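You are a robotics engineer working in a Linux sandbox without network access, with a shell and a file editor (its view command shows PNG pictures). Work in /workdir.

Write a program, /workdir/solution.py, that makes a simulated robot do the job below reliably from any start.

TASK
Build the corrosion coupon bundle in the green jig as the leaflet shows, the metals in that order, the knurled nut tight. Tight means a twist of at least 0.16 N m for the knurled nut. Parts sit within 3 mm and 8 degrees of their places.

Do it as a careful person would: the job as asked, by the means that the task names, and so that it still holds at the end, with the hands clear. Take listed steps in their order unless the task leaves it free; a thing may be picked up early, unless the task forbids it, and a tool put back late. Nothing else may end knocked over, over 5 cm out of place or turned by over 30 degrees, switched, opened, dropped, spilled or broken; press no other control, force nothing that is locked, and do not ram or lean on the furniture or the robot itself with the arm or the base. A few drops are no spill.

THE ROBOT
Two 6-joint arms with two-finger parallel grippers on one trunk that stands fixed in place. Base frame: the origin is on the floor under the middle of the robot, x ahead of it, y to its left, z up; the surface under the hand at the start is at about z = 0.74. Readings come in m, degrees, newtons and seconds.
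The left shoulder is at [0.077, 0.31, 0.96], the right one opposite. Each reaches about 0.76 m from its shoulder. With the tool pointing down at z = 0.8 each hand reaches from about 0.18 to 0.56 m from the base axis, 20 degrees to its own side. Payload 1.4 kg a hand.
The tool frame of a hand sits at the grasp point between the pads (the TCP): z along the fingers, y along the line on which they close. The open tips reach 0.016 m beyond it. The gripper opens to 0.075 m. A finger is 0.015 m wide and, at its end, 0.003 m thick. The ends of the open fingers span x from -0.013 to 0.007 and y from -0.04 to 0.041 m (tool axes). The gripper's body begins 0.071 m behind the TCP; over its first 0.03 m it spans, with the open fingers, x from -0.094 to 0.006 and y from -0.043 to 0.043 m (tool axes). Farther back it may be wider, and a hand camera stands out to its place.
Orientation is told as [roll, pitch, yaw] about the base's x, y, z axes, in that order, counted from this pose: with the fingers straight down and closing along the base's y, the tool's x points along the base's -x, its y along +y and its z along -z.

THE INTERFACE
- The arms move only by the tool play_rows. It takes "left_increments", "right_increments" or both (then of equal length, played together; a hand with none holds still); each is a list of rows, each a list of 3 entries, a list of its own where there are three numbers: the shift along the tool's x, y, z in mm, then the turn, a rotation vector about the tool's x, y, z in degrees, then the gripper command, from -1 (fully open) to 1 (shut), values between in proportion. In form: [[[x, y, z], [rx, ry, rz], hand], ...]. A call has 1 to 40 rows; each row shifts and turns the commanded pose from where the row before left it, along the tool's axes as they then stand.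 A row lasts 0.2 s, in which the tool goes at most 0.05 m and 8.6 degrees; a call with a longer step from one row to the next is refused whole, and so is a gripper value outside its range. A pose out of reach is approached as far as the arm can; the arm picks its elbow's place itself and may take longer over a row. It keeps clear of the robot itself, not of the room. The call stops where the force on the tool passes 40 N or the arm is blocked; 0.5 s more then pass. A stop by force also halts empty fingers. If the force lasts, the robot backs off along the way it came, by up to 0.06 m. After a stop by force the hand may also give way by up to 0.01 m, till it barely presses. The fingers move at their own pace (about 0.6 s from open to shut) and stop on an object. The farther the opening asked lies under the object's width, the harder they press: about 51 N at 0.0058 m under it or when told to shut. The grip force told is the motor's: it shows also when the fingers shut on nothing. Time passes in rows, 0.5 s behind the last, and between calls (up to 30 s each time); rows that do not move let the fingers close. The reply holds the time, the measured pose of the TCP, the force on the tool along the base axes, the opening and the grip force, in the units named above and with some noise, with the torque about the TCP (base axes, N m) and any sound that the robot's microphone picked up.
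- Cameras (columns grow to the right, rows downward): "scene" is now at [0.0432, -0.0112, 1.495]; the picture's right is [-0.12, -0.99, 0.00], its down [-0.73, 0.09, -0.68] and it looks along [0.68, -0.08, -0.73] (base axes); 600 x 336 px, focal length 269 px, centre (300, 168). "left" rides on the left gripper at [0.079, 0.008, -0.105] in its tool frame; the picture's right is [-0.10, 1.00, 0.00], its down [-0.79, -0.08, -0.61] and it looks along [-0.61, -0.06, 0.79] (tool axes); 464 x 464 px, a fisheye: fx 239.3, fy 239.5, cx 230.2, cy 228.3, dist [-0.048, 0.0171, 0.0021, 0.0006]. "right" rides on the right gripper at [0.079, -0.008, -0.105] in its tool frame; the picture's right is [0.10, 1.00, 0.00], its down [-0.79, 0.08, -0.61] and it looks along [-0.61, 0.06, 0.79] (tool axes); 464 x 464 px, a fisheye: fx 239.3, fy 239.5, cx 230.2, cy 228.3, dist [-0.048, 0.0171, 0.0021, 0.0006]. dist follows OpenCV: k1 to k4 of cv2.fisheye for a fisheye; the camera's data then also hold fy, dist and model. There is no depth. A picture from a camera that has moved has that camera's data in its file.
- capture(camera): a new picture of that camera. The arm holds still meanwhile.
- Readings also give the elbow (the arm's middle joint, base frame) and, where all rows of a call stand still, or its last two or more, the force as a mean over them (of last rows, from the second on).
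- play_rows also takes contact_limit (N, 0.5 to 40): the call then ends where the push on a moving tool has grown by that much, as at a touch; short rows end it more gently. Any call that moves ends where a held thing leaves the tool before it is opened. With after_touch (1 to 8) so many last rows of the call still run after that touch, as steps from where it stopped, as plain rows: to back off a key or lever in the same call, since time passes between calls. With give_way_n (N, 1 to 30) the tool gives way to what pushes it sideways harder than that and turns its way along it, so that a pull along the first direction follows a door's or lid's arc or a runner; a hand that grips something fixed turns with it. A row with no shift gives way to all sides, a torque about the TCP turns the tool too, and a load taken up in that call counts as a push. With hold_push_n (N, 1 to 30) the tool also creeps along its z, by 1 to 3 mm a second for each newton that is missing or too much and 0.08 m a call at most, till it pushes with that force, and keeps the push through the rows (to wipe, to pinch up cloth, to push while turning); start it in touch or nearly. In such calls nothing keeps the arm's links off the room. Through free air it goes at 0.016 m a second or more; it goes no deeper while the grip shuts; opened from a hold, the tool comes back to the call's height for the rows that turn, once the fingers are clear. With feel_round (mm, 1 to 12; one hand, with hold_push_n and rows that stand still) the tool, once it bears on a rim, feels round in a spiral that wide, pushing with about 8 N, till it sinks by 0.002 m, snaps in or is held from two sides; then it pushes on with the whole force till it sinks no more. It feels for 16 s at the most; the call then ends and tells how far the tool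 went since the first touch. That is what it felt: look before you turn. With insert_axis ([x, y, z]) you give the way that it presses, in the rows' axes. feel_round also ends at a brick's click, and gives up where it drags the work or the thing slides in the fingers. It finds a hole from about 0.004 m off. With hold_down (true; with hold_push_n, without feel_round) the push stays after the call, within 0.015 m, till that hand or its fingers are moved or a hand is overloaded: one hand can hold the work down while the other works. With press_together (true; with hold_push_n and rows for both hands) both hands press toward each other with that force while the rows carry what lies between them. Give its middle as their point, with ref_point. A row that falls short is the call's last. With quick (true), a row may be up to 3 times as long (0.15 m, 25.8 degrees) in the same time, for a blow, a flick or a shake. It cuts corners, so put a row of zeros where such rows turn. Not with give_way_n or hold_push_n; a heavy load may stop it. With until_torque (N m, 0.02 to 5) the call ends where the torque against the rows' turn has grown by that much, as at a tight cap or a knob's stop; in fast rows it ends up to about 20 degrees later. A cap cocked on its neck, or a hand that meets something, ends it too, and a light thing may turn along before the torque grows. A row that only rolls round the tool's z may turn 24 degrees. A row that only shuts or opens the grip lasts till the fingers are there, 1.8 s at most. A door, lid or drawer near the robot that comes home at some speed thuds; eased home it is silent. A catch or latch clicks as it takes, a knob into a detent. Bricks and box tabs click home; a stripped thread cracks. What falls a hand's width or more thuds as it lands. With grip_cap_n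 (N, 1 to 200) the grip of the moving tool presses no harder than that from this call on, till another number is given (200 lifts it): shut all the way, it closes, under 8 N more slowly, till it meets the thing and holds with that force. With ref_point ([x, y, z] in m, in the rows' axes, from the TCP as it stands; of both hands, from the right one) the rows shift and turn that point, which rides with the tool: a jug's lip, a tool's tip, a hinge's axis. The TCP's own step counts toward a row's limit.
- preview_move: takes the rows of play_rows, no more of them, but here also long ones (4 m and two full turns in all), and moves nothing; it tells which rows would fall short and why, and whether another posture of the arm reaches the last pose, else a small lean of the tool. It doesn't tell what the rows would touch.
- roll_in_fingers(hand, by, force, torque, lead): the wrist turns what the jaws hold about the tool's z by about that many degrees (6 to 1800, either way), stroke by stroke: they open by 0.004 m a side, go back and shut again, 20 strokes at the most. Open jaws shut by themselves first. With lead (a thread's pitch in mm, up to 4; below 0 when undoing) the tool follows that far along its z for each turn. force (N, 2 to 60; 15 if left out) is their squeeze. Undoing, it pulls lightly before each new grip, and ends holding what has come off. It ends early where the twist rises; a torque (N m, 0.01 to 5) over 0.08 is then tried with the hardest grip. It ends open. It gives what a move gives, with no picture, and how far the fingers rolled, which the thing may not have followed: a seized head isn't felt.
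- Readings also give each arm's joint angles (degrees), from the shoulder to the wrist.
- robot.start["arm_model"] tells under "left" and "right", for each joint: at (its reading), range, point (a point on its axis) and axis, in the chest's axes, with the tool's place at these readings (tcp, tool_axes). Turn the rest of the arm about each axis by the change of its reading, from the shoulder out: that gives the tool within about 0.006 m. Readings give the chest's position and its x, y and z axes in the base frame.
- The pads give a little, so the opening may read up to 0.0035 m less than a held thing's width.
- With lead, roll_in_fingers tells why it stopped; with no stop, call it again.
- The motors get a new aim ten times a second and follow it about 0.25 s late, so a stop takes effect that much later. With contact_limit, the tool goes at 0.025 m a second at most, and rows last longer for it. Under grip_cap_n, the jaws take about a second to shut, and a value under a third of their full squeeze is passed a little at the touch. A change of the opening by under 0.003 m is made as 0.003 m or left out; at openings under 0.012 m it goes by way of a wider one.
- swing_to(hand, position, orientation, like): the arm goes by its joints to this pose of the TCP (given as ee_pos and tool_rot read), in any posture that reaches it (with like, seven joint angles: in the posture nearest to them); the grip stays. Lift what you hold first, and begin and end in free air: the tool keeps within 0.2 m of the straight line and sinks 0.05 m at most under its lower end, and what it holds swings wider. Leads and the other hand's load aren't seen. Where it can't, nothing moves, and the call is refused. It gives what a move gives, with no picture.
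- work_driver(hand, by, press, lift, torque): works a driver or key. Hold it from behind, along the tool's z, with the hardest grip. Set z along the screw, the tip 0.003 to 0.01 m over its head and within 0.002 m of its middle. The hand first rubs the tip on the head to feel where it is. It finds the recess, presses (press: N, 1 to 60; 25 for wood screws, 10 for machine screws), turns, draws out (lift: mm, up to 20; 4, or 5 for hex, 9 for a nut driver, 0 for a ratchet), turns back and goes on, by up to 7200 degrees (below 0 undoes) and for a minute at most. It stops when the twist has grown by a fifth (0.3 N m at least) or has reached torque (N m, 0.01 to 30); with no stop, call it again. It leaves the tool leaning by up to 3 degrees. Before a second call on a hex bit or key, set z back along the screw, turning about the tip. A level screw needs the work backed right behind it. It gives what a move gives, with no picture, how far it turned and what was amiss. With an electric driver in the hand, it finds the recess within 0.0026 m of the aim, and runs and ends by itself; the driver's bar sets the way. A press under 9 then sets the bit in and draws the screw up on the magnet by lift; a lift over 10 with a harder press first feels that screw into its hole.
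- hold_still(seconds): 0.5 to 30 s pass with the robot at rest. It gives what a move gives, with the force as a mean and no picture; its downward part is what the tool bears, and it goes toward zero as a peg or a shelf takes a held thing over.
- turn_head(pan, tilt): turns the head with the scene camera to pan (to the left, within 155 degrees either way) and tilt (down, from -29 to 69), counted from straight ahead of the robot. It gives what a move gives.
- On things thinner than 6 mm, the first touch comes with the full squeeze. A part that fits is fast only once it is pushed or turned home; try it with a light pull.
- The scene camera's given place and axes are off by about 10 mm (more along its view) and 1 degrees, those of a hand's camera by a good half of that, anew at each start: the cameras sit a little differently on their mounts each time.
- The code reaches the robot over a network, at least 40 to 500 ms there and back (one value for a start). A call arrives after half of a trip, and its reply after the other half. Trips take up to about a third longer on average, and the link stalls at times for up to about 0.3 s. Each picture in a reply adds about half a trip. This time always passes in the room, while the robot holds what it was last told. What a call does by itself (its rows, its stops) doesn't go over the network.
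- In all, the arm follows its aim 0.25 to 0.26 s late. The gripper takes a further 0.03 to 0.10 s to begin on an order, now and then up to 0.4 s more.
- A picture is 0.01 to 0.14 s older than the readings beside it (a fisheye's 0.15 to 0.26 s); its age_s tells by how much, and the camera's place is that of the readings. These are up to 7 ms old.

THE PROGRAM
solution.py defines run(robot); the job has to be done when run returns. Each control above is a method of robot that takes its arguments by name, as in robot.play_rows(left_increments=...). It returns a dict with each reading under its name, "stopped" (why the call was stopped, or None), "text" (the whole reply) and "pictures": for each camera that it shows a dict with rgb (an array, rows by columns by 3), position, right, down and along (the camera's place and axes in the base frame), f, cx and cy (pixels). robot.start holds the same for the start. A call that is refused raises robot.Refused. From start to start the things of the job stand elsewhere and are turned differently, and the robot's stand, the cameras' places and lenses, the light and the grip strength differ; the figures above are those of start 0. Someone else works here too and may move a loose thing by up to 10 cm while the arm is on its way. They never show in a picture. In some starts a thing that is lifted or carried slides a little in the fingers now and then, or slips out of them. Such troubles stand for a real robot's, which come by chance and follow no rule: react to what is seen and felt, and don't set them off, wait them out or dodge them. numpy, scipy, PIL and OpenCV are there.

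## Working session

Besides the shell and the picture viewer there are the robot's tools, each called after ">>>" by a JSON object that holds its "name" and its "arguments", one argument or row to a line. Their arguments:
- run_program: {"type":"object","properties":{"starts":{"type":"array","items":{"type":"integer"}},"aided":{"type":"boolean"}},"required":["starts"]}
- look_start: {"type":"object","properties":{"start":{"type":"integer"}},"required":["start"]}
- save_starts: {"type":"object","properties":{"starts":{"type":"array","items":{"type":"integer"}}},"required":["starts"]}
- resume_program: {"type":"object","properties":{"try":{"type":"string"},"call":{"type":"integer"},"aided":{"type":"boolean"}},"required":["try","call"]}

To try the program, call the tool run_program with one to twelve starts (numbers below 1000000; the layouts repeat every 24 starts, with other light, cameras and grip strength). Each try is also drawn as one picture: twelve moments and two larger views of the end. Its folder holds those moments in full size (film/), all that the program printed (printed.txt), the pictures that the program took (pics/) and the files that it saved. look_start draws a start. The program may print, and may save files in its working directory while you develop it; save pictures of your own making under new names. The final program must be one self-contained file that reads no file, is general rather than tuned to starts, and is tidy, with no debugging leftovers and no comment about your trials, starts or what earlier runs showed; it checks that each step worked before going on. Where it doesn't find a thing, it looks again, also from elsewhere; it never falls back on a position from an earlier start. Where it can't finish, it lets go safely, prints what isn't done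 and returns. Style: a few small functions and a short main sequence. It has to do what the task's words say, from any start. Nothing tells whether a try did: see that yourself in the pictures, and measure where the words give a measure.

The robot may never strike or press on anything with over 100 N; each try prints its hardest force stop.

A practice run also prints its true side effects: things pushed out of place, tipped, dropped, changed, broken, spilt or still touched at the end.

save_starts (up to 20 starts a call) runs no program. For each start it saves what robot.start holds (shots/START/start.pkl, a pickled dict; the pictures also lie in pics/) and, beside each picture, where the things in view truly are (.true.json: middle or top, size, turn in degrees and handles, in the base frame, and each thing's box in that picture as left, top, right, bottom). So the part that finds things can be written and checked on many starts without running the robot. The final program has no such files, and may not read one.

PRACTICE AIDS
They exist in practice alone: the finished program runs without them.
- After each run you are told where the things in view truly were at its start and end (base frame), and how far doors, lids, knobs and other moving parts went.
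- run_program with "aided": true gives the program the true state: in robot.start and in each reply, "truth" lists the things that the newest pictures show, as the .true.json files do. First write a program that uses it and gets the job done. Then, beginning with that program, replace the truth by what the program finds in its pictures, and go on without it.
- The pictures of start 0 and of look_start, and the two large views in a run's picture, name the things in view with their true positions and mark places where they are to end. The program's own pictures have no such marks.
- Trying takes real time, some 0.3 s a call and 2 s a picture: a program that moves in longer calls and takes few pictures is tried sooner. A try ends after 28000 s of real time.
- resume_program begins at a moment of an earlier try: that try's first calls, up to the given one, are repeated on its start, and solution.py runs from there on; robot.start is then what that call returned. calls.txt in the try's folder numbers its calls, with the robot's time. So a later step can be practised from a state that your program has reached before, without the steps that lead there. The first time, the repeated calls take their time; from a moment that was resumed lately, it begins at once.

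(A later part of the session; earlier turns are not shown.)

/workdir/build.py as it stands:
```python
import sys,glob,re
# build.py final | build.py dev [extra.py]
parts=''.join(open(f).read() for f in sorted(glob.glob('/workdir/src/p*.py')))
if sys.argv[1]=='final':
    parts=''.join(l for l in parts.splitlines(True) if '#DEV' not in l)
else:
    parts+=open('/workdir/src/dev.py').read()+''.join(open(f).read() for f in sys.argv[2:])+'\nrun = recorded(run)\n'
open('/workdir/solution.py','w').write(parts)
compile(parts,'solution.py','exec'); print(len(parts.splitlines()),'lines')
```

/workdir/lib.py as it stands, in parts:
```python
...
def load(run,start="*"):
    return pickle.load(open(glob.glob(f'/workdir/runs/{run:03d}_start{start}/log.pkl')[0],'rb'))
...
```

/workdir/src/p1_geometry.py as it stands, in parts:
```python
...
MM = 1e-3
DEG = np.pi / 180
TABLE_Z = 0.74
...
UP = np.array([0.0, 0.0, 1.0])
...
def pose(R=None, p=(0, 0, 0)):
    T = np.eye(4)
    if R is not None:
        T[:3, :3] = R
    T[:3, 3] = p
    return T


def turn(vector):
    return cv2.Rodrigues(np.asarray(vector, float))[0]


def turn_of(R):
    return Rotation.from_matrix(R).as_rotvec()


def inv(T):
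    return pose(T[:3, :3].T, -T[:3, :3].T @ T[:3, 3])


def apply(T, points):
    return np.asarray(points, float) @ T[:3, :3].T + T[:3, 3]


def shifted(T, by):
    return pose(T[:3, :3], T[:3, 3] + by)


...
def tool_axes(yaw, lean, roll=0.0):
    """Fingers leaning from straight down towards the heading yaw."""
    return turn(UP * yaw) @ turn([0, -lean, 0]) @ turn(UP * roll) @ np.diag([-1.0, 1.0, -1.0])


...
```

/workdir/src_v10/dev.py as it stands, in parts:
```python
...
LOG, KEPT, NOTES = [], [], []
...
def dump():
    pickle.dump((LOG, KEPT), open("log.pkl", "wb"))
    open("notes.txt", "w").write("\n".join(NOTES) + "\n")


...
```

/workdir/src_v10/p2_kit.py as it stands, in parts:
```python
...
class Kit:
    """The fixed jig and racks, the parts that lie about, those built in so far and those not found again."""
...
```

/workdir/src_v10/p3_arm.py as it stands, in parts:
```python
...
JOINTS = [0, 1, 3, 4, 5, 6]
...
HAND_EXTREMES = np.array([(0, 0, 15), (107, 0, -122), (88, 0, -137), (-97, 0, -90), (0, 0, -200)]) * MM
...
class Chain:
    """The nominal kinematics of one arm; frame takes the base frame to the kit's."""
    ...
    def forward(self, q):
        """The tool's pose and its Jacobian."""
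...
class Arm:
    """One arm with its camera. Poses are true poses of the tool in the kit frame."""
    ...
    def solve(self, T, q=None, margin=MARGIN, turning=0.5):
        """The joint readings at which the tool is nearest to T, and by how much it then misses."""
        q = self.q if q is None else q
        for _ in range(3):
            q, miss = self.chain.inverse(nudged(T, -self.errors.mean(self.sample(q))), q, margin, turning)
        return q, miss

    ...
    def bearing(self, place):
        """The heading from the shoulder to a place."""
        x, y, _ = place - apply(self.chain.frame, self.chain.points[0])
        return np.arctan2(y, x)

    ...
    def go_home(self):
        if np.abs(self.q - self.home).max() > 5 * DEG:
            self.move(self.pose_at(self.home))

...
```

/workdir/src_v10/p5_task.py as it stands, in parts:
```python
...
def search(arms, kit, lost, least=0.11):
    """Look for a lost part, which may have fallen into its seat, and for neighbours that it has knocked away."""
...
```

```bash
cd /workdir && cat > pv.py <<'E'

def run(robot):
    kit = Kit()
    arms = [Arm(robot, side, kit) for side in ("left", "right")]
    for arm in arms: arm.go_home()
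    rng = np.random.default_rng(int(abs(robot.start["left_ee_pos"][0]) * 1e4)); out = []
    t = time.time()
    while len(out) < 700 and time.time() - t < 500:
        arm = arms[rng.integers(2)]
        p = np.array([rng.uniform(0.19, 0.32), arm.sign * rng.uniform(-0.2, 0.4), rng.choice([0.012, 0.03, 0.065, 0.15], p=[.5, .15, .15, .2])])
        yaw, lean = arm.bearing(p) + rng.uniform(-150, 150) * DEG, rng.uniform(-42, 52) * DEG
        T = pose(tool_axes(yaw, lean), p)
        q, miss = arm.solve(T, arm.home)
        if miss > 0.5 * MM: continue
        here, rows = arm.chain.forward(arm.aim)[0], []
        out_q = arm.solve(shifted(T, [0.1, 0, 0.06]), q)[0]
        for between in [*np.linspace(arm.aim, out_q, 7)[1:], *np.linspace(out_q, q, 4)[1:]]:
            there = arm.chain.forward(between)[0]
            move, here = inv(here) @ there, there
            rows.append([(move[:3, 3] / MM).tolist(), (turn_of(move[:3, :3]) / DEG).tolist(), -1])
        try: r = robot.preview_move(**{arm.side + "_increments": rows})["text"]
        except robot.Refused as e: r = "REFUSED " + str(e)
        out.append((arm.side, T, q, yaw, lean, r))
    LOG[1:] = []
    pickle.dump(out, open("pv.pkl", "wb"))
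    print(len(out)); print(*[o[-1][:400] for o in out[:4]], sep="\n")
E
python build.py dev pv.py
```

```text
1926 lines
```

>>> {"name": "run_program", "arguments": {
  "starts": [188,184,0],
  "aided": true
}}

```text
start 188: the program ran to its end; ended at 55 s after 702 calls; force stops 0; side effects: none; picture: runs/038_start188/film.png
truly, at the start (base frame, m): tie rod middle [0.511, -0.175, 0.79], turned -90.0 degrees; end plate middle [0.511, -0.235, 0.766], turned 0.0 degrees; copper coupon middle [0.511, 0.185, 0.766], turned 0.0 degrees; lead coupon middle [0.511, 0.069, 0.766], turned 0.0 degrees; spacer middle [0.412, -0.087, 0.744], turned 164.0 degrees; brass coupon middle [0.511, 0.301, 0.766], turned 0.0 degrees; iron coupon middle [0.511, 0.127, 0.766], turned 0.0 degrees; aluminium coupon middle [0.511, 0.243, 0.766], turned 0.0 degrees; end plate middle [0.511, -0.293, 0.766], turned 0.0 degrees; knurled nut middle [0.403, -0.453, 0.746], turned -51.0 degrees
truly, at the end (base frame, m): tie rod middle [0.511, -0.175, 0.79], turned -90.0 degrees; end plate middle [0.511, -0.235, 0.766], turned 0.0 degrees; copper coupon middle [0.511, 0.185, 0.766], turned 0.0 degrees; lead coupon middle [0.511, 0.069, 0.766], turned 0.0 degrees; spacer middle [0.412, -0.087, 0.744], turned 164.0 degrees; brass coupon middle [0.511, 0.301, 0.766], turned 0.0 degrees; iron coupon middle [0.511, 0.127, 0.766], turned 0.0 degrees; aluminium coupon middle [0.511, 0.243, 0.766], turned 0.0 degrees; end plate middle [0.511, -0.293, 0.766], turned 0.0 degrees; knurled nut middle [0.403, -0.453, 0.746], turned -51.0 degrees
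700
every row is in reach
right hand would fall short: row 8, 9 (row 8: the arm would meet the robot's body; short by 0.04 m and 0.0 degrees; no clear posture reaches the last pose from here)
every row is in reach
every row is in reach
calls 1 real s 87 cpu 12

start 184: the program ran to its end; ended at 80 s after 702 calls; force stops 0; side effects: none; picture: runs/038_start184/film.png
truly, at the start (base frame, m): tie rod middle [0.511, -0.125, 0.79], turned -90.0 degrees; end plate middle [0.511, -0.185, 0.766], turned 0.0 degrees; spacer middle [0.462, -0.318, 0.744], turned 4.0 degrees; copper coupon middle [0.511, 0.235, 0.766], turned 0.0 degrees; spacer middle [0.548, -0.376, 0.744], turned -88.0 degrees; lead coupon middle [0.511, 0.119, 0.766], turned 0.0 degrees; spacer middle [0.508, -0.439, 0.744], turned 11.0 degrees; brass coupon middle [0.511, 0.351, 0.766], turned 0.0 degrees; iron coupon middle [0.511, 0.177, 0.766], turned 0.0 degrees; spacer middle [0.431, 0.047, 0.744], turned -123.0 degrees; aluminium coupon middle [0.511, 0.293, 0.766], turned 0.0 degrees; end plate middle [0.511, -0.243, 0.766], turned 0.0 degrees
truly, at the end (base frame, m): tie rod middle [0.511, -0.125, 0.79], turned -90.0 degrees; end plate middle [0.511, -0.185, 0.766], turned 0.0 degrees; spacer middle [0.462, -0.318, 0.744], turned 4.0 degrees; copper coupon middle [0.511, 0.235, 0.766], turned 0.0 degrees; spacer middle [0.548, -0.376, 0.744], turned -88.0 degrees; lead coupon middle [0.511, 0.119, 0.766], turned 0.0 degrees; spacer middle [0.508, -0.439, 0.744], turned 11.0 degrees; brass coupon middle [0.511, 0.351, 0.766], turned 0.0 degrees; iron coupon middle [0.511, 0.177, 0.766], turned 0.0 degrees; spacer middle [0.431, 0.047, 0.744], turned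 -123.0 degrees; aluminium coupon middle [0.511, 0.293, 0.766], turned 0.0 degrees; end plate middle [0.511, -0.243, 0.766], turned 0.0 degrees
700
left hand would fall short: row 9 (row 9: the arm would meet the robot's body; short by 0.029 m and 0.0 degrees; no clear posture reaches the last pose from here; it does with the tool turned by [8.0, 29.0, 1.0] degrees about the base axes)
every row is in reach
every row is in reach
right hand would fall short: row 7, 8, 9 (row 7: the arm would meet the robot's body; short by 0.006 m and 0.0 degrees; no clear posture reaches the last pose from here; it does with the tool turned by [1.0, 30.0, 0.0] degrees about the base axes)
calls 1 real s 99 cpu 12

start 0: the program ran to its end; ended at 199 s after 702 calls; force stops 0; side effects: none; picture: runs/038_start0/film.png
truly, at the start (base frame, m): tie rod middle [0.511, -0.175, 0.79], turned -90.0 degrees; end plate middle [0.511, -0.235, 0.766], turned 0.0 degrees; copper coupon middle [0.511, 0.185, 0.766], turned 0.0 degrees; spacer middle [0.444, -0.38, 0.744], turned -129.0 degrees; lead coupon middle [0.511, 0.069, 0.766], turned 0.0 degrees; spacer middle [0.42, -0.276, 0.744], turned -74.0 degrees; brass coupon middle [0.511, 0.301, 0.766], turned 0.0 degrees; iron coupon middle [0.511, 0.127, 0.766], turned 0.0 degrees; spacer middle [0.409, -0.002, 0.744], turned -167.0 degrees; aluminium coupon middle [0.511, 0.243, 0.766], turned 0.0 degrees; end plate middle [0.511, -0.293, 0.766], turned 0.0 degrees; knurled nut middle [0.591, -0.136, 0.746], turned -152.0 degrees
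truly, at the end (base frame, m): tie rod middle [0.511, -0.175, 0.79], turned -90.0 degrees; end plate middle [0.511, -0.235, 0.766], turned 0.0 degrees; copper coupon middle [0.511, 0.185, 0.766], turned 0.0 degrees; spacer middle [0.444, -0.38, 0.744], turned -129.0 degrees; lead coupon middle [0.511, 0.069, 0.766], turned 0.0 degrees; spacer middle [0.42, -0.276, 0.744], turned -74.0 degrees; brass coupon middle [0.511, 0.301, 0.766], turned 0.0 degrees; iron coupon middle [0.511, 0.127, 0.766], turned 0.0 degrees; spacer middle [0.409, -0.002, 0.744], turned -167.0 degrees; aluminium coupon middle [0.511, 0.243, 0.766], turned 0.0 degrees; end plate middle [0.511, -0.293, 0.766], turned 0.0 degrees; knurled nut middle [0.591, -0.136, 0.746], turned -152.0 degrees
700
right hand would fall short: row 9 (row 9: the arm would meet the robot's body; short by 0.006 m and 0.0 degrees; no clear posture reaches the last pose from here; it does with the tool turned by [-8.0, 13.0, 0.0] degrees about the base axes)
every row is in reach
every row is in reach
every row is in reach
calls 1 real s 152 cpu 12
```

```bash
cd /workdir && cat > pv1.py <<'E'
from lib import *
import re,collections
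D=[]
for s in (188,184,0):
    st=pickle.load(open(f'shots/{s}/start.pkl','rb'))
    ch={side:Chain(st,side) for side in('left','right')}
    for side,T,q,yaw,lean,r in pickle.load(open(f'runs/038_start{s}/pv.pkl','rb')):
        T=shifted(T,UP*TABLE_Z); c=ch[side]
        # joint points
        R,p=np.eye(3),np.zeros(3); pts=[]
        for k in range(6):
            pts.append(R@c.points[k]+p); R=R@turn(c.axes[k]*(q[k]-c.zero[k])); p=pts[-1]-R@c.points[k]
        m=re.search(r'fall short: row ([\d, ]+) \(row \d+: (.*?);',r)
        why=m[2] if m else r[:30]; last=bool(m) and '9' in m[1]
        D.append(dict(side=side,T=T,q=q,yaw=yaw,lean=lean,why=why,last=last,pts=np.array(pts),rows=m[1] if m else '',r=r))
pickle.dump(D,open('pv.pkl','wb'))
print(collections.Counter((d['why'],d['rows']) for d in D).most_common(20))
old=np.array([np.linalg.norm(apply(d['T'],HAND_EXTREMES)[:,:2],axis=1).min() for d in D]); bad=np.array([d['last'] for d in D])
for a in np.arange(0.14,0.25,0.01): k=(old>a)&(old<=a+.01); print('%.2f'%a,k.sum(),bad[k].sum())
for d,o in zip(D,old):
    if d['last'] and o>0.185: print(d['side'][0],np.round(d['T'][:3,3]*1000),'yaw %.0f lean %.0f'%(d['yaw']/DEG,d['lean']/DEG),np.round(d['q']/DEG),'wrist',np.round(d['pts'][3]*1000),np.round(d['pts'][4]*1000),d['rows'],d['why'][14:],re.search('short by ([\d.]+)',d['r'])[1],'%.3f'%o)
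E
export OMP_NUM_THREADS=1; ls shots/0/start.pkl && python pv1.py | cut -c1-230 | head -70
```

```text
shots/0/start.pkl
[(('every row is in reach', ''), 1548), (("the arm would meet the robot's body", '9'), 331), (("the arm would meet the robot's body", '8, 9'), 146), (("the arm would meet the robot's body", '7, 8, 9'), 66), (("the arm would meet t
0.14 54 37
0.15 53 33
0.16 47 33
0.17 51 27
0.18 81 26
0.19 102 48
0.20 103 37
0.21 88 32
0.22 83 21
0.23 107 27
0.24 94 18
r [194. -57. 770.] yaw 85 lean -2 [ 65.  30. 120.  33.  91. -20.] wrist [ 200.   -5. 1008.] [215.  29. 933.] 9 meet the robot's body 0.039 0.201
l [239. -46. 752.] yaw -135 lean -18 [ 75.  54.  85.  50. 106. -59.] wrist [ 176. -123.  970.] [ 183. -150.  890.] 8, 9 meet the robot's body 0.015 0.202
l [204.  62. 752.] yaw -93 lean -23 [ 68.  49. 100.  53. 100. -23.] wrist [208. -68. 957.] [212. -77. 874.] 9 meet the robot's body 0.034 0.200
l [192. 221. 770.] yaw -76 lean -31 [ 51.  35. 130.  43. 103. -22.] wrist [245.  74. 955.] [245.  74. 871.] 9 meet the robot's body 0.031 0.244
r [220.  37. 805.] yaw 141 lean 21 [ 62.  30. 107.  39.  70. -78.] wrist [ 231.   21. 1050.] [252.  61. 979.] 9 meet the robot's body 0.006 0.190
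r [228. 149. 805.] yaw -20 lean 33 [ 76.  58.  60.  67. 123.  98.] wrist [ 178.  173. 1042.] [186. 206. 965.] 9 meet the robot's body 0.028 0.219
r [ 201. -197.  752.] yaw 114 lean 39 [  12.   16.  156.   19.   52. -106.] wrist [ 243. -260.  981.] [ 269. -254.  902.] 9 meet the robot's body 0.036 0.265
l [228. 230. 770.] yaw 64 lean 19 [ 26.   4. 155.  21. 109.  90.] wrist [ 223.  219. 1016.] [258. 202. 942.] 9 meet the robot's body 0.012 0.196
l [232. -80. 752.] yaw -140 lean -7 [ 74.  52.  84.  47.  96. -66.] wrist [ 185. -124.  986.] [ 196. -158.  910.] 8, 9 meet the robot's body 0.018 0.212
l [196. 224. 770.] yaw -83 lean -13 [ 47.  18. 146.  28.  98. -35.] wrist [216. 134. 995.] [233. 116. 914.] 9 meet the robot's body 0.034 0.238
l [205. -23. 752.] yaw -84 lean -15 [ 69.  56.  79.  59.  94. -14.] wrist [ 221. -125.  973.] [ 228. -143.  892.] 9 meet the robot's body 0.022 0.201
l [236. 188. 752.] yaw -132 lean 21 [  27.   16.  147.   22.   69. -106.] wrist [255. 199. 996.] [284. 184. 919.] 9 meet the robot's body 0.022 0.245
l [261. 275. 752.] yaw -4 lean 13 [  7.  12. 154.   2.  91.   3.] wrist [252. 276. 996.] [306. 270. 932.] 9 meet the robot's body 0.027 0.313
l [194. 189. 752.] yaw -131 lean 34 [  22.   16.  153.   24.   58. -113.] wrist [245. 226. 987.] [266. 218. 906.] 8, 9 meet the robot's body 0.01 0.241
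r [ 246. -388.  752.] yaw -135 lean 1 [-37.  13. 153.  14.  91.  98.] wrist [ 217. -418.  993.] [ 248. -441.  919.] 9 meet the robot's body 0.032 0.448
l [231.  -5. 805.] yaw -127 lean -22 [ 74.  45.  91.  58. 107. -51.] wrist [ 174. -104. 1015.] [ 180. -124.  934.] 8, 9 meet the robot's body 0.018 0.188
l [193. 143. 752.] yaw -41 lean -2 [ 48.  22. 139.  20.  90.   7.] wrist [231. 110. 991.] [256.  82. 916.] 9 meet the robot's body 0.019 0.236
l [312.  86. 752.] yaw -149 lean -41 [ 66.  45. 122.  19. 131. -82.] wrist [193.   7. 923.] [206. -23. 845.] 9 meet the robot's body 0.011 0.199
l [251. 186. 770.] yaw -130 lean 19 [  28.   13.  144.   27.   72. -102.] wrist [ 263.  192. 1015.] [293. 176. 939.] 9 meet the robot's body 0.008 0.251
l [ 239. -110.  752.] yaw -109 lean 14 [ 67.  50.  86.  34.  81. -42.] wrist [ 233. -100.  997.] [ 253. -148.  931.] 9 meet the robot's body 0.011 0.263
r [ 285. -170.  770.] yaw 19 lean 30 [ 32.   8. 156. -14.  96.  11.] wrist [ 213. -204. 1001.] [ 273. -167.  956.] 9 meet the robot's body 0.023 0.262
r [259. 173. 805.] yaw 165 lean -41 [ 83.  75.  40.  72. 130. -79.] wrist [123. 219. 976.] [126. 249. 897.] 8, 9 meet the robot's body 0.015 0.246
r [248. 164. 752.] yaw 181 lean -36 [  83.   62.   77.   35.  125. -100.] wrist [114. 155. 935.] [120. 201. 865.] 8, 9 meet the robot's body 0.027 0.200
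l [280.  14. 752.] yaw -146 lean -6 [ 62.  39. 110.  32.  96. -84.] wrist [229. -21. 986.] [247. -55. 912.] 9 meet the robot's body 0.004 0.196
r [ 228. -393.  752.] yaw -127 lean -14 [-54.  19. 152.  13.  76.  73.] wrist [ 180. -463.  976.] [ 201. -491.  900.] 8, 9 meet the robot's body 0.009 0.431
l [211. 187. 770.] yaw -97 lean -32 [ 60.  37. 126.  43. 109. -32.] wrist [211.  33. 953.] [212.  32. 870.] 9 meet the robot's body 0.034 0.203
r [ 251. -377.  752.] yaw 1 lean 10 [-21.  14. 151.   6.  86. -21.] wrist [ 253. -373.  996.] [ 301. -391.  930.] 9 meet the robot's body 0.03 0.399
r [209. -33. 770.] yaw 130 lean 36 [ 49.  23. 132.  18.  55. -79.] wrist [ 243.  -86. 1004.] [274. -50. 935.] 9 meet the robot's body 0.023 0.192
r [224.  95. 752.] yaw 130 lean 34 [ 60.  43. 103.  21.  58. -66.] wrist [253.  35. 986.] [280.  84. 923.] 9 meet the robot's body 0.018 0.237
r [199.  27. 752.] yaw 107 lean -24 [ 76.  61.  73.  66. 102. -29.] wrist [174. 154. 956.] [176. 165. 873.] 8, 9 meet the robot's body 0.029 0.202
r [ 249. -234.  805.] yaw 111 lean -2 [ 33.   2. 147.  31.  92. -78.] wrist [ 232. -188. 1044.] [ 265. -167.  970.] 9 meet the robot's body 0.006 0.256
l [192. 250. 805.] yaw 72 lean -30 [-21.  14. 151.  36.  67.  47.] wrist [252. 374. 996.] [263. 379. 913.] 9 meet the robot's body 0.026 0.285
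l [282. 332. 752.] yaw 2 lean 14 [ -8.  14. 150.   2.  88.  -6.] wrist [267. 330. 996.] [323. 338. 933.] 9 meet the robot's body 0.012 0.360
r [ 210. -222.  770.] yaw 129 lean 18 [  24.    3.  156.   26.   72. -106.] wrist [ 223. -227. 1015.] [ 253. -214.  938.] 9 meet the robot's body 0.042 0.242
l [246. 173. 752.] yaw -14 lean 14 [ 34.  14. 150.   2.  95.  20.] wrist [233. 182. 996.] [279. 151. 933.] 9 meet the robot's body 0.04 0.236
l [252. 389. 752.] yaw -12 lean 4 [-20.  19. 144.  14.  88. -32.] wrist [281. 381. 995.] [321. 396. 923.] 9 meet the robot's body 0.01 0.435
r [ 215. -113.  770.] yaw 77 lean -35 [ 60.  52.  97.  65. 100. -14.] wrist [266.  50. 943.] [262.  43. 859.] 9 meet the robot's body 0.005 0.241
r [260. 185. 752.] yaw -9 lean 20 [ 69.  70.  45.  60. 109.  77.] wrist [243. 182. 997.] [259. 224. 926.] 8, 9 meet the robot's body 0.013 0.239
r [ 263. -192.  752.] yaw 143 lean -16 [ 50.  20. 151.   8. 106. -93.] wrist [ 192. -140.  974.] [ 217. -109.  900.] 9 meet the robot's body 0.03 0.208
l [ 190. -126.  752.] yaw -155 lean 29 [ 67.  51.  85.  43.  61. -87.] wrist [ 228. -106.  993.] [ 244. -144.  920.] 8, 9 meet the robot's body 0.007 0.210
r [ 287. -253.  805.] yaw 134 lean -39 [ 48.  18. 152.  14. 129. -84.] wrist [ 194. -149.  980.] [ 217. -123.  904.] 9 meet the robot's body 0.003 0.251
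r [238.  87. 752.] yaw 161 lean 25 [  61.   50.   86.   49.   65. -101.] wrist [270.  83. 995.] [286. 112. 918.] 9 meet the robot's body 0.004 0.217
r [200. -10. 752.] yaw 60 lean 45 [ 66.  25. 157. -47.  94.   4.] wrist [ 136. -133.  953.] [169. -60. 928.] 8, 9 meet the robot's body 0.013 0.186
l [207. 205. 770.] yaw -104 lean -16 [ 55.  20. 144.  27. 102. -47.] wrist [194. 107. 990.] [209.  87. 910.] 8, 9 meet the robot's body 0.013 0.201
l [290.  80. 752.] yaw -20 lean 23 [ 46.  24. 136.  -1. 100.  24.] wrist [248. 108. 991.] [292.  62. 936.] 9 meet the robot's body 0.009 0.200
l [223. -52. 805.] yaw -117 lean -11 [ 73.  49.  79.  61.  98. -44.] wrist [ 192. -129. 1033.] [ 200. -157.  954.] 8, 9 meet the robot's body 0.005 0.223
l [232.  63. 752.] yaw -78 lean 39 [ 47.  20. 156. -30.  71. -25.] wrist [189. 162. 970.] [240. 108. 931.] 9 meet the robot's body 0.003 0.240
r [ 285. -394.  752.] yaw 8 lean 17 [-24.  16. 148.   2.  81. -30.] wrist [ 261. -387.  996.] [ 313. -410.  934.] 9 meet the robot's body 0.013 0.438
l [ 284. -162.  752.] yaw 24 lean 14 [ 64.  69.  47.  63. 104.  88.] wrist [ 285. -161.  998.] [ 303. -197.  924.] 9 meet the robot's body 0.006 0.269
r [240.   7. 805.] yaw 129 lean 5 [ 64.  31. 106.  41.  86. -64.] wrist [ 220.   29. 1048.] [238.  66. 976.] 9 meet the robot's body 0.009 0.200
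l [ 251. -101.  752.] yaw -112 lean 2 [ 68.  57.  72.  49.  89. -44.] wrist [ 236. -135.  994.] [ 251. -174.  921.] 9 meet the robot's body 0.006 0.271
l [192.  49. 752.] yaw -63 lean 21 [ 62.  20. 143.  -4.  89.  -1.] wrist [171.  90. 992.] [201.  34. 937.] 8, 9 meet the robot's body 0.01 0.196
r [ 282. -142.  770.] yaw 151 lean -9 [  50.   19.  140.   19.   99. -101.] wrist [ 220. -110. 1002.] [247. -78. 929.] 9 meet the robot's body 0.003 0.206
l [223. -98. 752.] yaw -110 lean 4 [ 71.  54.  79.  44.  88. -39.] wrist [ 211. -127.  995.] [ 225. -167.  923.] 9 meet the robot's body 0.035 0.244
r [ 274. -298.  770.] yaw -18 lean 20 [  2.   4. 157.  -0.  97.  19.] wrist [ 235. -293. 1011.] [ 296. -291.  954.] 9 meet the robot's body 0.021 0.289
r [ 220. -307.  752.] yaw -59 lean 2 [-12.  11. 156.  12.  91.  46.] wrist [ 238. -339.  994.] [ 278. -348.  921.] 9 meet the robot's body 0.005 0.267
r [ 199. -189.  770.] yaw 58 lean -10 [ 44.  21. 138.  31.  92. -13.] wrist [ 246. -120.  999.] [ 265. -101.  920.] 9 meet the robot's body 0.019 0.270
l [295. 387. 752.] yaw 14 lean 18 [-21.  16. 148.  -1.  88.  -7.] wrist [266. 377. 994.] [322. 398. 936.] 9 meet the robot's body 0.004 0.389/workdir/pv1.py:21: SyntaxWarning: invalid escape sequence '\d'
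  if d['last'] and o>0.185: print(d['side'][0],np.round(d['T'][:3,3]*1000),'yaw %.0f lean %.0f'%(d['yaw']/DEG,d['lean']/DEG),np.round(d['q']/DEG),'wrist',np.round(d['pts'][3]*1000),np.round(d['pts'][4]*1000),d['rows'],d['why'][14:],re.search('short by ([\d.]+)',d['r'])[1],'%.3f'%o)
Traceback (most recent call last):
<unknown>:2: SyntaxWarning: invalid escape sequence '\d'
<unknown>:1: SyntaxWarning: invalid escape sequence '\d'
  File "/workdir/pv1.py", line 21, in <module>
    if d['last'] and o>0.185: print(d['side'][0],np.round(d['T'][:3,3]*1000),'yaw %.0f lean %.0f'%(d['yaw']/DEG,d['lean']/DEG),np.round(d['q']/DEG),'wrist',np.round(d['pts'][3]*1000),np.round(d['pts'][4]*1000),d['rows'],d['why'][14:],re.search('short by ([\d.]+)',d['r'])[1],'%.3f'%o)
                              ~~~~~^^^^^^^^^^^^^^^^^^^^^^^^^^^^^^^^^^^^^^^^^^^^^^^^^^^^^^^^^^^^^^^^^^^^^^^^^^^^^^^^^^^^^^^^^^^^^^^^^^^^^^^^^^^^^^^^^^^^^^^^^^^^^^^^^^^^^^^^^^^^^^^^^^^^^^^^^^^^^^^^^^^^^^^^^^^^^^^^^^^^^^^^^^^^^^^^^^^^^^^^^^^^^^^^^^^^^^^^^^^^^^^^^^^^^^^^^^^^^^^^^^^^^^^^^
BrokenPipeError: [Errno 32] Broken pipe
```

```bash
cd /workdir && cat > pv2.py <<'E'
from lib import *
D=pickle.load(open('pv.pkl','rb'))
bad=np.array([d['last'] for d in D])
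F={}
def add(n,f): F[n]=np.array([f(d) for d in D])
def sg(d): return 1 if d['side']=='left' else -1
print(np.round(D[0]['pts']*1000),D[0]['side'])
hand=lambda d:apply(d['T'],HAND_EXTREMES)
P={'elbow':lambda d:d['pts'][2],'w1':lambda d:d['pts'][3],'w2':lambda d:d['pts'][4],'w3':lambda d:d['pts'][5],'fore':lambda d:(d['pts'][2]+d['pts'][3])/2}
for k in range(5): P['h%d'%k]=lambda d,k=k:hand(d)[k]
for n,f in P.items():
    add(n+' axis',lambda d:np.hypot(*f(d)[:2])*1000)
    for j in(0,1): add(n+' sh%d'%j,lambda d:np.linalg.norm(f(d)-d['pts'][j])*1000)
    add(n+' shxy',lambda d:np.linalg.norm((f(d)-d['pts'][0])[:2])*1000)
    add(n+' x',lambda d:f(d)[0]*1000)
    add(n+' bar',lambda d:np.linalg.norm(f(d)-[0,np.clip(f(d)[1],-.31,.31),0.96])*1000)
    add(n+' bar2',lambda d:np.linalg.norm(f(d)-[0.05,np.clip(f(d)[1],-.31,.31),0.92])*1000)
    add(n+' bar3',lambda d:np.linalg.norm(f(d)-[0.077,np.clip(f(d)[1],-.31,.31),0.9])*1000)
for k in range(6):
    add('q%d'%k,lambda d:d['q'][k]/DEG); add('-q%d'%k,lambda d:-d['q'][k]/DEG)
add('hand axis',lambda d:np.linalg.norm(hand(d)[:,:2],axis=1).min()*1000)
add('hand sh',lambda d:np.linalg.norm(hand(d)-d['pts'][0],axis=1).min()*1000)
add('fold',lambda d:-(d['q'][2]+d['q'][1])/DEG)
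left=np.ones(len(D),bool)
for it in range(8):
    best=None
    for n,v in F.items():
        o=np.argsort(v[left]); b=bad[left][o]; gain=np.cumsum(np.where(b,1,-0.6))
        k=gain.argmax()
        if best is None or gain[k]>best[0]: best=(gain[k],n,v[left][o][k])
    g,n,t=best; cut=left&(F[n]<=t); left&=~cut
    print(n,'<= %.0f'%t,'bad',bad[cut].sum(),'good',(~bad[cut]).sum(),'left bad',bad[left].sum(),'good',(~bad[left]).sum())
pickle.dump((F,bad),open('pvF.pkl','wb'))
E
export OMP_NUM_THREADS=1; python pv2.py
```

```text
[[  60.  300.  919.]
 [  79.  307.  960.]
 [ 186.  343. 1198.]
 [ 306.  384.  980.]
 [ 335.  395.  902.]
 [ 296.  375.  872.]] left
w1 bar2 <= 214 bad 469 good 178 left bad 83 good 1370
h4 bar3 <= 150 bad 18 good 10 left bad 65 good 1360
h1 sh0 <= 69 bad 5 good 0 left bad 60 good 1360
w3 bar3 <= 153 bad 7 good 6 left bad 53 good 1354
q0 <= -55 bad 3 good 1 left bad 50 good 1353
w1 bar3 <= 194 bad 2 good 0 left bad 48 good 1353
h0 axis <= 189 bad 1 good 1 left bad 47 good 1352
fold <= -178 bad 1 good 1 left bad 46 good 1351
```

```bash
cd /workdir && cat > pv3.py <<'E'
from lib import *
from scipy.optimize import differential_evolution
D=pickle.load(open('pv.pkl','rb')); F,bad=pickle.load(open('pvF.pkl','rb'))
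sg=np.array([1 if d['side']=='left' else -1 for d in D])
pts=np.array([d['pts'] for d in D]); pts[...,1]*=sg[:,None]; q=np.array([d['q'] for d in D])/DEG
H=np.array([apply(d['T'],HAND_EXTREMES) for d in D]); H[...,1]*=sg[:,None]
def bar(p,x,z,y=0.31): return np.linalg.norm(p-np.stack([0*p[...,0]+x,np.clip(p[...,1],-y,y),0*p[...,0]+z],-1),axis=-1)
def rule(v):
    a=bar(pts[:,3],v[0],v[1])<v[2]
    b=bar(H,v[0],v[1]).min(1)<v[3]
    c=np.linalg.norm(H[...,:2],axis=2).min(1)<v[4]
    d=q[:,0]+v[6]*q[:,1]>v[5]
    return a,b,c,d
def cost(v):
    r=np.any(rule(v),0); return 6*(bad&~r).sum()+(r&~bad).sum()
R=differential_evolution(cost,[(-0.02,0.12),(0.85,1),(0.12,0.3),(0.05,0.25),(0.1,0.22),(40,130),(-0.5,1.5)],seed=1,popsize=25,maxiter=150,polish=False)
v=R.x; print(np.round(v*1000)); r=rule(v); A=np.any(r,0)
print('missed',(bad&~A).sum(),'lost',(A&~bad).sum(),'of',(~bad).sum(),[(int((x&bad).sum()),int((x&~bad).sum())) for x in r])
import re
for k in np.where(bad&~A)[0]:
    d=D[k]; print(d['side'][0],np.round(d['T'][:3,3]*1000),'yaw %.0f lean %.0f'%(d['yaw']/DEG,d['lean']/DEG),np.round(q[k]),np.round(pts[k,3]*1000),d['rows'],re.search(r'short by ([\d.]+)',d['r'])[1])
E
export OMP_NUM_THREADS=1; python pv3.py
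```

```text
[    0.   876.   299.   133.   107. 87618.     4.]
missed 12 lost 395 of 1548 [(535, 384), (185, 54), (55, 17), (1, 0)]
l [197.  11. 805.] yaw -52 lean -29 [61. 58. 71. 80. 86.  8.] [ 286. -114.  995.] 9 0.009
l [252. 389. 752.] yaw -12 lean 4 [-20.  19. 144.  14.  88. -32.] [281. 381. 995.] 9 0.01
l [ 284. -162.  752.] yaw 24 lean 14 [ 64.  69.  47.  63. 104.  88.] [ 285. -161.  998.] 9 0.006
l [200. 326. 805.] yaw -49 lean -28 [ 16.  20. 139.  44. 105. -30.] [ 304.  230. 1000.] 9 0.004
r [ 193. -352.  805.] yaw -33 lean -22 [-26.  21. 134.  48.  88.   6.] [ 306.  421. 1010.] 9 0.004
r [195.  11. 805.] yaw -38 lean -36 [ 44.  35. 117.  34.  55.  79.] [306.  65. 988.] 9 0.006
r [ 199. -384.  805.] yaw -59 lean -26 [-43.  26. 128.  51.  83.  15.] [ 279.  501. 1003.] 9 0.011
l [236. 346. 890.] yaw 31 lean 17 [-14. -24. 144.  44.  95.  16.] [ 210.  337. 1133.] 9 0.009
l [254. 387. 805.] yaw 123 lean -13 [-46.   8. 145.  30.  77.  76.] [ 213.  458. 1031.] 9 0.016
r [ 199. -398.  752.] yaw -76 lean -16 [-49.  28. 138.  29.  83.  26.] [233. 497. 972.] 9 0.026
r [ 192. -231.  752.] yaw 47 lean -33 [ 37.  42. 125.  46.  96.  -9.] [310. 114. 930.] 9 0.004
r [ 208. -393.  752.] yaw -93 lean -30 [-57.  37. 131.  36.  73.  33.] [218. 540. 941.] 9 0.023
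```

```bash
cd /workdir && cat > pv4.py <<'E'
from lib import *
out=[]
for d in sorted(glob.glob('runs/03[234]*')):
    log,kept=pickle.load(open(d+'/log.pkl','rb')); st=log[0][2]
    for side in('left','right'):
        c=Chain(st,side); last=None
        for n,l in enumerate(log[1:],1):
            if l[0]!='play_rows' or side+'_increments' not in l[1]: continue
            q=np.radians(l[2][side+'_joint angles'])[JOINTS]
            if last is not None and np.abs(q-last).max()<3*DEG: continue
            last=q
            R,p=np.eye(3),np.zeros(3); pts=[]
            for k in range(6):
                pts.append(R@c.points[k]+p); R=R@turn(c.axes[k]*(q[k]-c.zero[k])); p=pts[-1]-R@c.points[k]
            T=shifted(c.forward(q)[0],UP*TABLE_Z)
            if pts[3][0]<0.33: out.append(dict(side=side,T=T,q=q,pts=np.array(pts),last="robot's body" in l[2]['text'],where=(d[5:],n)))
pickle.dump(out,open('pv_real.pkl','wb')); print(len(out),[o['where'] for o in out if o['last']])
E
cat > pv5.py <<'E'
from lib import *
from scipy.optimize import differential_evolution
D=pickle.load(open('pv.pkl','rb')); n0=len(D); D+=pickle.load(open('pv_real.pkl','rb'))
bad=np.array([d['last'] for d in D]); real=np.arange(len(D))>=n0
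sg=np.array([1 if d['side']=='left' else -1 for d in D])
pts=np.array([d['pts'] for d in D]); pts[...,1]*=sg[:,None]; q=np.array([d['q'] for d in D])/DEG
H=np.array([apply(d['T'],HAND_EXTREMES) for d in D]); H[...,1]*=sg[:,None]
def bar(p,x,z,y=0.31): return np.linalg.norm(p-np.stack([0*p[...,0]+x,np.clip(p[...,1],-y,y),0*p[...,0]+z],-1),axis=-1)
def rule(v):
    a=np.linalg.norm(pts[:,3]-v[:3],axis=1)<v[3]
    b=bar(pts[:,3],v[4],v[5],v[6])<v[7]
    c=np.linalg.norm(H[...,:2],axis=2).min(1)<v[8]
    d=bar(H,v[9],v[10]).min(1)<v[11]
    return a,b,c,d
def cost(v):
    r=np.any(rule(v),0); return 4*(bad&~r).sum()+(r&~bad&~real).sum()+3*(r&~bad&real).sum()
R=differential_evolution(cost,[(-0.02,0.15),(0.2,0.36),(0.85,1.05),(0.1,0.3),(-0.05,0.1),(0.8,1.05),(0,0.31),(0.1,0.3),(0.1,0.22),(0,0.1),(0.85,1),(0.05,0.2)],seed=1,popsize=15,maxiter=250,polish=False)
v=R.x; print(np.round(v*1000)); r=rule(v); A=np.any(r,0)
print('missed',(bad&~A).sum(),'lost',(A&~bad&~real).sum(),'of',(~bad&~real).sum(),'real lost',(A&real).sum(),[(int((x&bad).sum()),int((x&~bad).sum())) for x in r])
import re
for k in np.where(bad&~A)[0]:
    d=D[k]; print(d['side'][0],np.round(d['T'][:3,3]*1000),'yaw %.0f lean %.0f'%(d['yaw']/DEG,d['lean']/DEG),np.round(q[k]),np.round(pts[k,3]*1000),d['rows'],re.search(r'short by ([\d.]+)',d['r'])[1])
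for k in np.where(A&real)[0][:12]: print(D[k]['where'],np.round(D[k]['T'][:3,3]*1000),np.round(q[k]),np.round(pts[k,3]*1000),[int(x[k]) for x in r])
E
export OMP_NUM_THREADS=1; time python pv4.py; time python pv5.py
```

```text
838 []
[ 55. 360. 876. 245.  90. 965. 247. 167. 102.  18. 951.  73.]
missed 42 lost 256 of 1548 real lost 19 [(35, 62), (475, 216), (46, 11), (8, 13)]
r [237.  85. 752.] yaw -9 lean 1 [60. 51. 86. 44. 91. 69.] [279. -78. 993.] 9 0.004
l [236. 188. 752.] yaw -132 lean 21 [  27.   16.  147.   22.   69. -106.] [255. 199. 996.] 9 0.022
l [261. 275. 752.] yaw -4 lean 13 [  7.  12. 154.   2.  91.   3.] [252. 276. 996.] 9 0.027
l [251. 186. 770.] yaw -130 lean 19 [  28.   13.  144.   27.   72. -102.] [ 263.  192. 1015.] 9 0.008
l [197.  11. 805.] yaw -52 lean -29 [61. 58. 71. 80. 86.  8.] [ 286. -114.  995.] 9 0.009
l [282. 332. 752.] yaw 2 lean 14 [ -8.  14. 150.   2.  88.  -6.] [267. 330. 996.] 9 0.012
l [252. 389. 752.] yaw -12 lean 4 [-20.  19. 144.  14.  88. -32.] [281. 381. 995.] 9 0.01
r [ 215. -113.  770.] yaw 77 lean -35 [ 60.  52.  97.  65. 100. -14.] [266. -50. 943.] 9 0.005
r [238.  87. 752.] yaw 161 lean 25 [  61.   50.   86.   49.   65. -101.] [270. -83. 995.] 9 0.004
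l [ 284. -162.  752.] yaw 24 lean 14 [ 64.  69.  47.  63. 104.  88.] [ 285. -161.  998.] 9 0.006
l [279. 259. 752.] yaw 19 lean 13 [ 10.  15. 149.   5.  96.  28.] [271. 264. 996.] 9 0.01
l [200. 326. 805.] yaw -49 lean -28 [ 16.  20. 139.  44. 105. -30.] [ 304.  230. 1000.] 9 0.004
l [227. 128. 752.] yaw -122 lean 37 [ 30.  21. 144.  17.  53. -93.] [264. 183. 985.] 9 0.014
l [197. 285. 752.] yaw -74 lean -37 [ 39.  40. 136.  36. 110. -29.] [265. 131. 922.] 9 0.022
l [ 220. -136.  770.] yaw -137 lean 36 [ 63.  48.  88.  33.  56. -70.] [ 258.  -81. 1003.] 9 0.011
l [232. -22. 752.] yaw -132 lean 36 [ 52.  35. 117.  20.  54. -77.] [268.  33. 985.] 9 0.009
r [ 225. -218.  890.] yaw 28 lean 24 [ 26. -31. 148.  39.  89.  -1.] [ 175.  244. 1128.] 9 0.028
l [ 285. -107.  752.] yaw 36 lean 24 [ 64.  58.  69.  57. 113. 102.] [ 266. -129.  996.] 9 0.005
l [214. -60. 770.] yaw -162 lean 32 [  60.   43.   95.   49.   59. -104.] [ 266.  -52. 1008.] 9 0.009
l [268. 136. 752.] yaw 33 lean 15 [ 39.  21. 138.  16. 105.  71.] [261. 138. 998.] 9 0.018
l [ 244. -153.  752.] yaw 7 lean 4 [64. 64. 58. 57. 93. 71.] [ 277. -148.  995.] 9 0.012
l [ 206. -172.  752.] yaw -145 lean 44 [ 63.  58.  75.  39.  47. -79.] [ 269. -115.  976.] 9 0.017
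r [264. 166. 752.] yaw -43 lean 12 [ 65.  68.  49.  66. 101. 109.] [ 273. -164.  998.] 9 0.006
r [ 191. -319.  890.] yaw -130 lean -4 [-33. -36. 150.  65.  86.  97.] [ 155.  361. 1127.] 9 0.029
l [193. 271. 752.] yaw -59 lean -29 [ 34.  36. 136.  35. 102. -22.] [283. 150. 941.] 9 0.016
r [ 258. -263.  890.] yaw 22 lean 31 [  7. -35. 152.  32.  83. -12.] [ 175.  285. 1118.] 9 0.006
r [ 193. -352.  805.] yaw -33 lean -22 [-26.  21. 134.  48.  88.   6.] [ 306.  421. 1010.] 9 0.004
r [195.  11. 805.] yaw -38 lean -36 [ 44.  35. 117.  34.  55.  79.] [306.  65. 988.] 9 0.006
r [ 199. -384.  805.] yaw -59 lean -26 [-43.  26. 128.  51.  83.  15.] [ 279.  501. 1003.] 9 0.011
r [ 219. -189.  752.] yaw 5 lean 1 [ 30.  19. 145.  16.  90.  25.] [261. 185. 993.] 9 0.004
l [ 199. -144.  805.] yaw 41 lean -9 [ 64.  46.  83.  49.  81. 105.] [ 251.  -95. 1036.] 9 0.005
l [236. 346. 890.] yaw 31 lean 17 [-14. -24. 144.  44.  95.  16.] [ 210.  337. 1133.] 9 0.009
l [ 296. -131.  752.] yaw 18 lean 27 [ 65.  60.  67.  50. 117.  82.] [ 260. -138.  994.] 9 0.014
r [298.  -8. 805.] yaw -31 lean 38 [ 61.  34. 104.  44. 128.  93.] [ 242.  -29. 1038.] 9 0.008
l [271. -82. 752.] yaw 21 lean 19 [ 63.  49.  87.  42. 109.  84.] [257. -84. 997.] 9 0.032
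r [ 259. -191.  752.] yaw -38 lean 9 [ 25.  17. 145.  14.  98.  63.] [268. 204. 997.] 9 0.006
l [201. 181. 770.] yaw -60 lean -22 [ 47.  33. 125.  43.  95. -12.] [272.  72. 976.] 9 0.012
r [ 192. -231.  752.] yaw 47 lean -33 [ 37.  42. 125.  46.  96.  -9.] [310. 114. 930.] 9 0.004
r [ 216. -201.  752.] yaw 79 lean -32 [ 51.  42. 122.  44. 104. -24.] [263.  52. 936.] 9 0.007
r [ 208. -393.  752.] yaw -93 lean -30 [-57.  37. 131.  36.  73.  33.] [218. 540. 941.] 9 0.023
r [243.   5. 752.] yaw -19 lean 4 [ 54.  38. 110.  31.  94.  73.] [273.   6. 995.] 9 0.011
l [204. 282. 752.] yaw -54 lean -12 [ 23.  20. 148.  21.  96. -31.] [261. 214. 979.] 9 0.01
('032_start153', 482) [341.  23. 806.] [ 50.  24. 132. -23.  94.   6.] [ 243.   85. 1002.] [0, 1, 0, 0]
('032_start153', 484) [341.  28. 781.] [ 50.  30. 132. -30.  94.   7.] [240.  82. 974.] [0, 1, 0, 0]
('032_start153', 491) [343.  31. 770.] [ 50.  33. 133. -34.  94.   7.] [240.  82. 961.] [0, 1, 0, 0]
('032_start153', 494) [341.  31. 795.] [ 50.  27. 132. -28.  94.   7.] [240.  82. 986.] [0, 1, 0, 0]
('032_start157', 464) [331.  11. 792.] [ 48.  22. 136. -20.  93.   2.] [ 239.  101. 1000.] [0, 1, 0, 0]
('032_start157', 466) [327.   7. 767.] [ 49.  28. 136. -26.  93.   2.] [237.  99. 974.] [0, 1, 0, 0]
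('032_start157', 472) [328.   5. 758.] [ 49.  30. 136. -30.  93.   2.] [237.  99. 964.] [0, 1, 0, 0]
('032_start157', 474) [331.   7. 784.] [ 49.  24. 136. -24.  94.   2.] [237.  99. 990.] [0, 1, 0, 0]
('032_start157', 761) [323.   4. 803.] [ 50.  21. 142. -34.  92.   3.] [217. 115. 989.] [0, 1, 0, 0]
('032_start157', 763) [327.   5. 777.] [ 50.  28. 142. -43.  94.   4.] [217. 114. 960.] [0, 1, 0, 0]
('032_start157', 768) [329.   8. 802.] [ 50.  23. 142. -38.  94.   4.] [217. 114. 982.] [0, 1, 0, 0]
('034_start149', 448) [329. -35. 781.] [ 43.  23. 147. -38.  86.   2.] [226. 146. 972.] [0, 1, 0, 0]
real	0m17.360s
user	0m5.105s
sys	0m2.652s

real	0m32.916s
user	0m32.442s
sys	0m0.098s
```

```bash
cd /workdir && ls && python build.py final && wc -l solution.py src/*.py && cmp solution.py final_v1.py && echo same
```

```text
__pycache__
ba.pkl
ba.py
build.py
c1.py
cam.py
cont.py
d1.py
d2.py
d3.py
d4.py
dc.py
de.py
de2.py
de3.py
drops.py
dropset.pkl
dropset.py
dv.py
dv2.py
dv3.py
e1.py
e2.py
e3.py
e4.py
e5.py
e6.py
ecommon.py
ed.py
ev.py
ex.py
far.py
feel_t.py
final_v1.py
fing.py
fing2.py
firstcp.pkl
fl0.py
fl1.pkl
fl1.py
fp.py
gaps.npy
hd
inject.py
kin.py
lag.pkl
lagdata.py
leaf.py
lean_t.py
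lib.py
mk.py
mkfresh.py
mkholds.py
mkres.py
mont.py
n1.py
n2.py
n3.py
n4.py
ncommon.py
nonut.py
once.py
p1.py
p2.py
pics
pv.pkl
pv.py
pv1.py
pv2.py
pv3.py
pv4.py
pv5.py
pvF.pkl
pv_real.pkl
q1.py
q2.py
reach.py
runs
seat.py
seats.pkl
shots
show.py
solution.py
src
src_v1
src_v10
src_v2
src_v3
src_v4
src_v5
src_v6
src_v7
src_v8
src_v9
st.py
st1.py
st2.py
start0
sv.py
t1.py
t10.py
t11.py
t12.py
t2.py
t3.py
t4.py
t5.py
t6.py
t7.py
t8.pkl
t8.py
t9.py
th.py
th2.py
th3.py
tp.py
tr.py
ts.py
ts2.py
und.py
v
zoom.py
1745 lines
  1745 solution.py
   111 src/dev.py
   295 src/p1_geometry.py
   133 src/p2_kit.py
   334 src/p3_arm.py
   239 src/p4_parts.py
   104 src/p4b_search.py
   494 src/p5_task.py
   188 src/p6_nut.py
  3643 total
same
```

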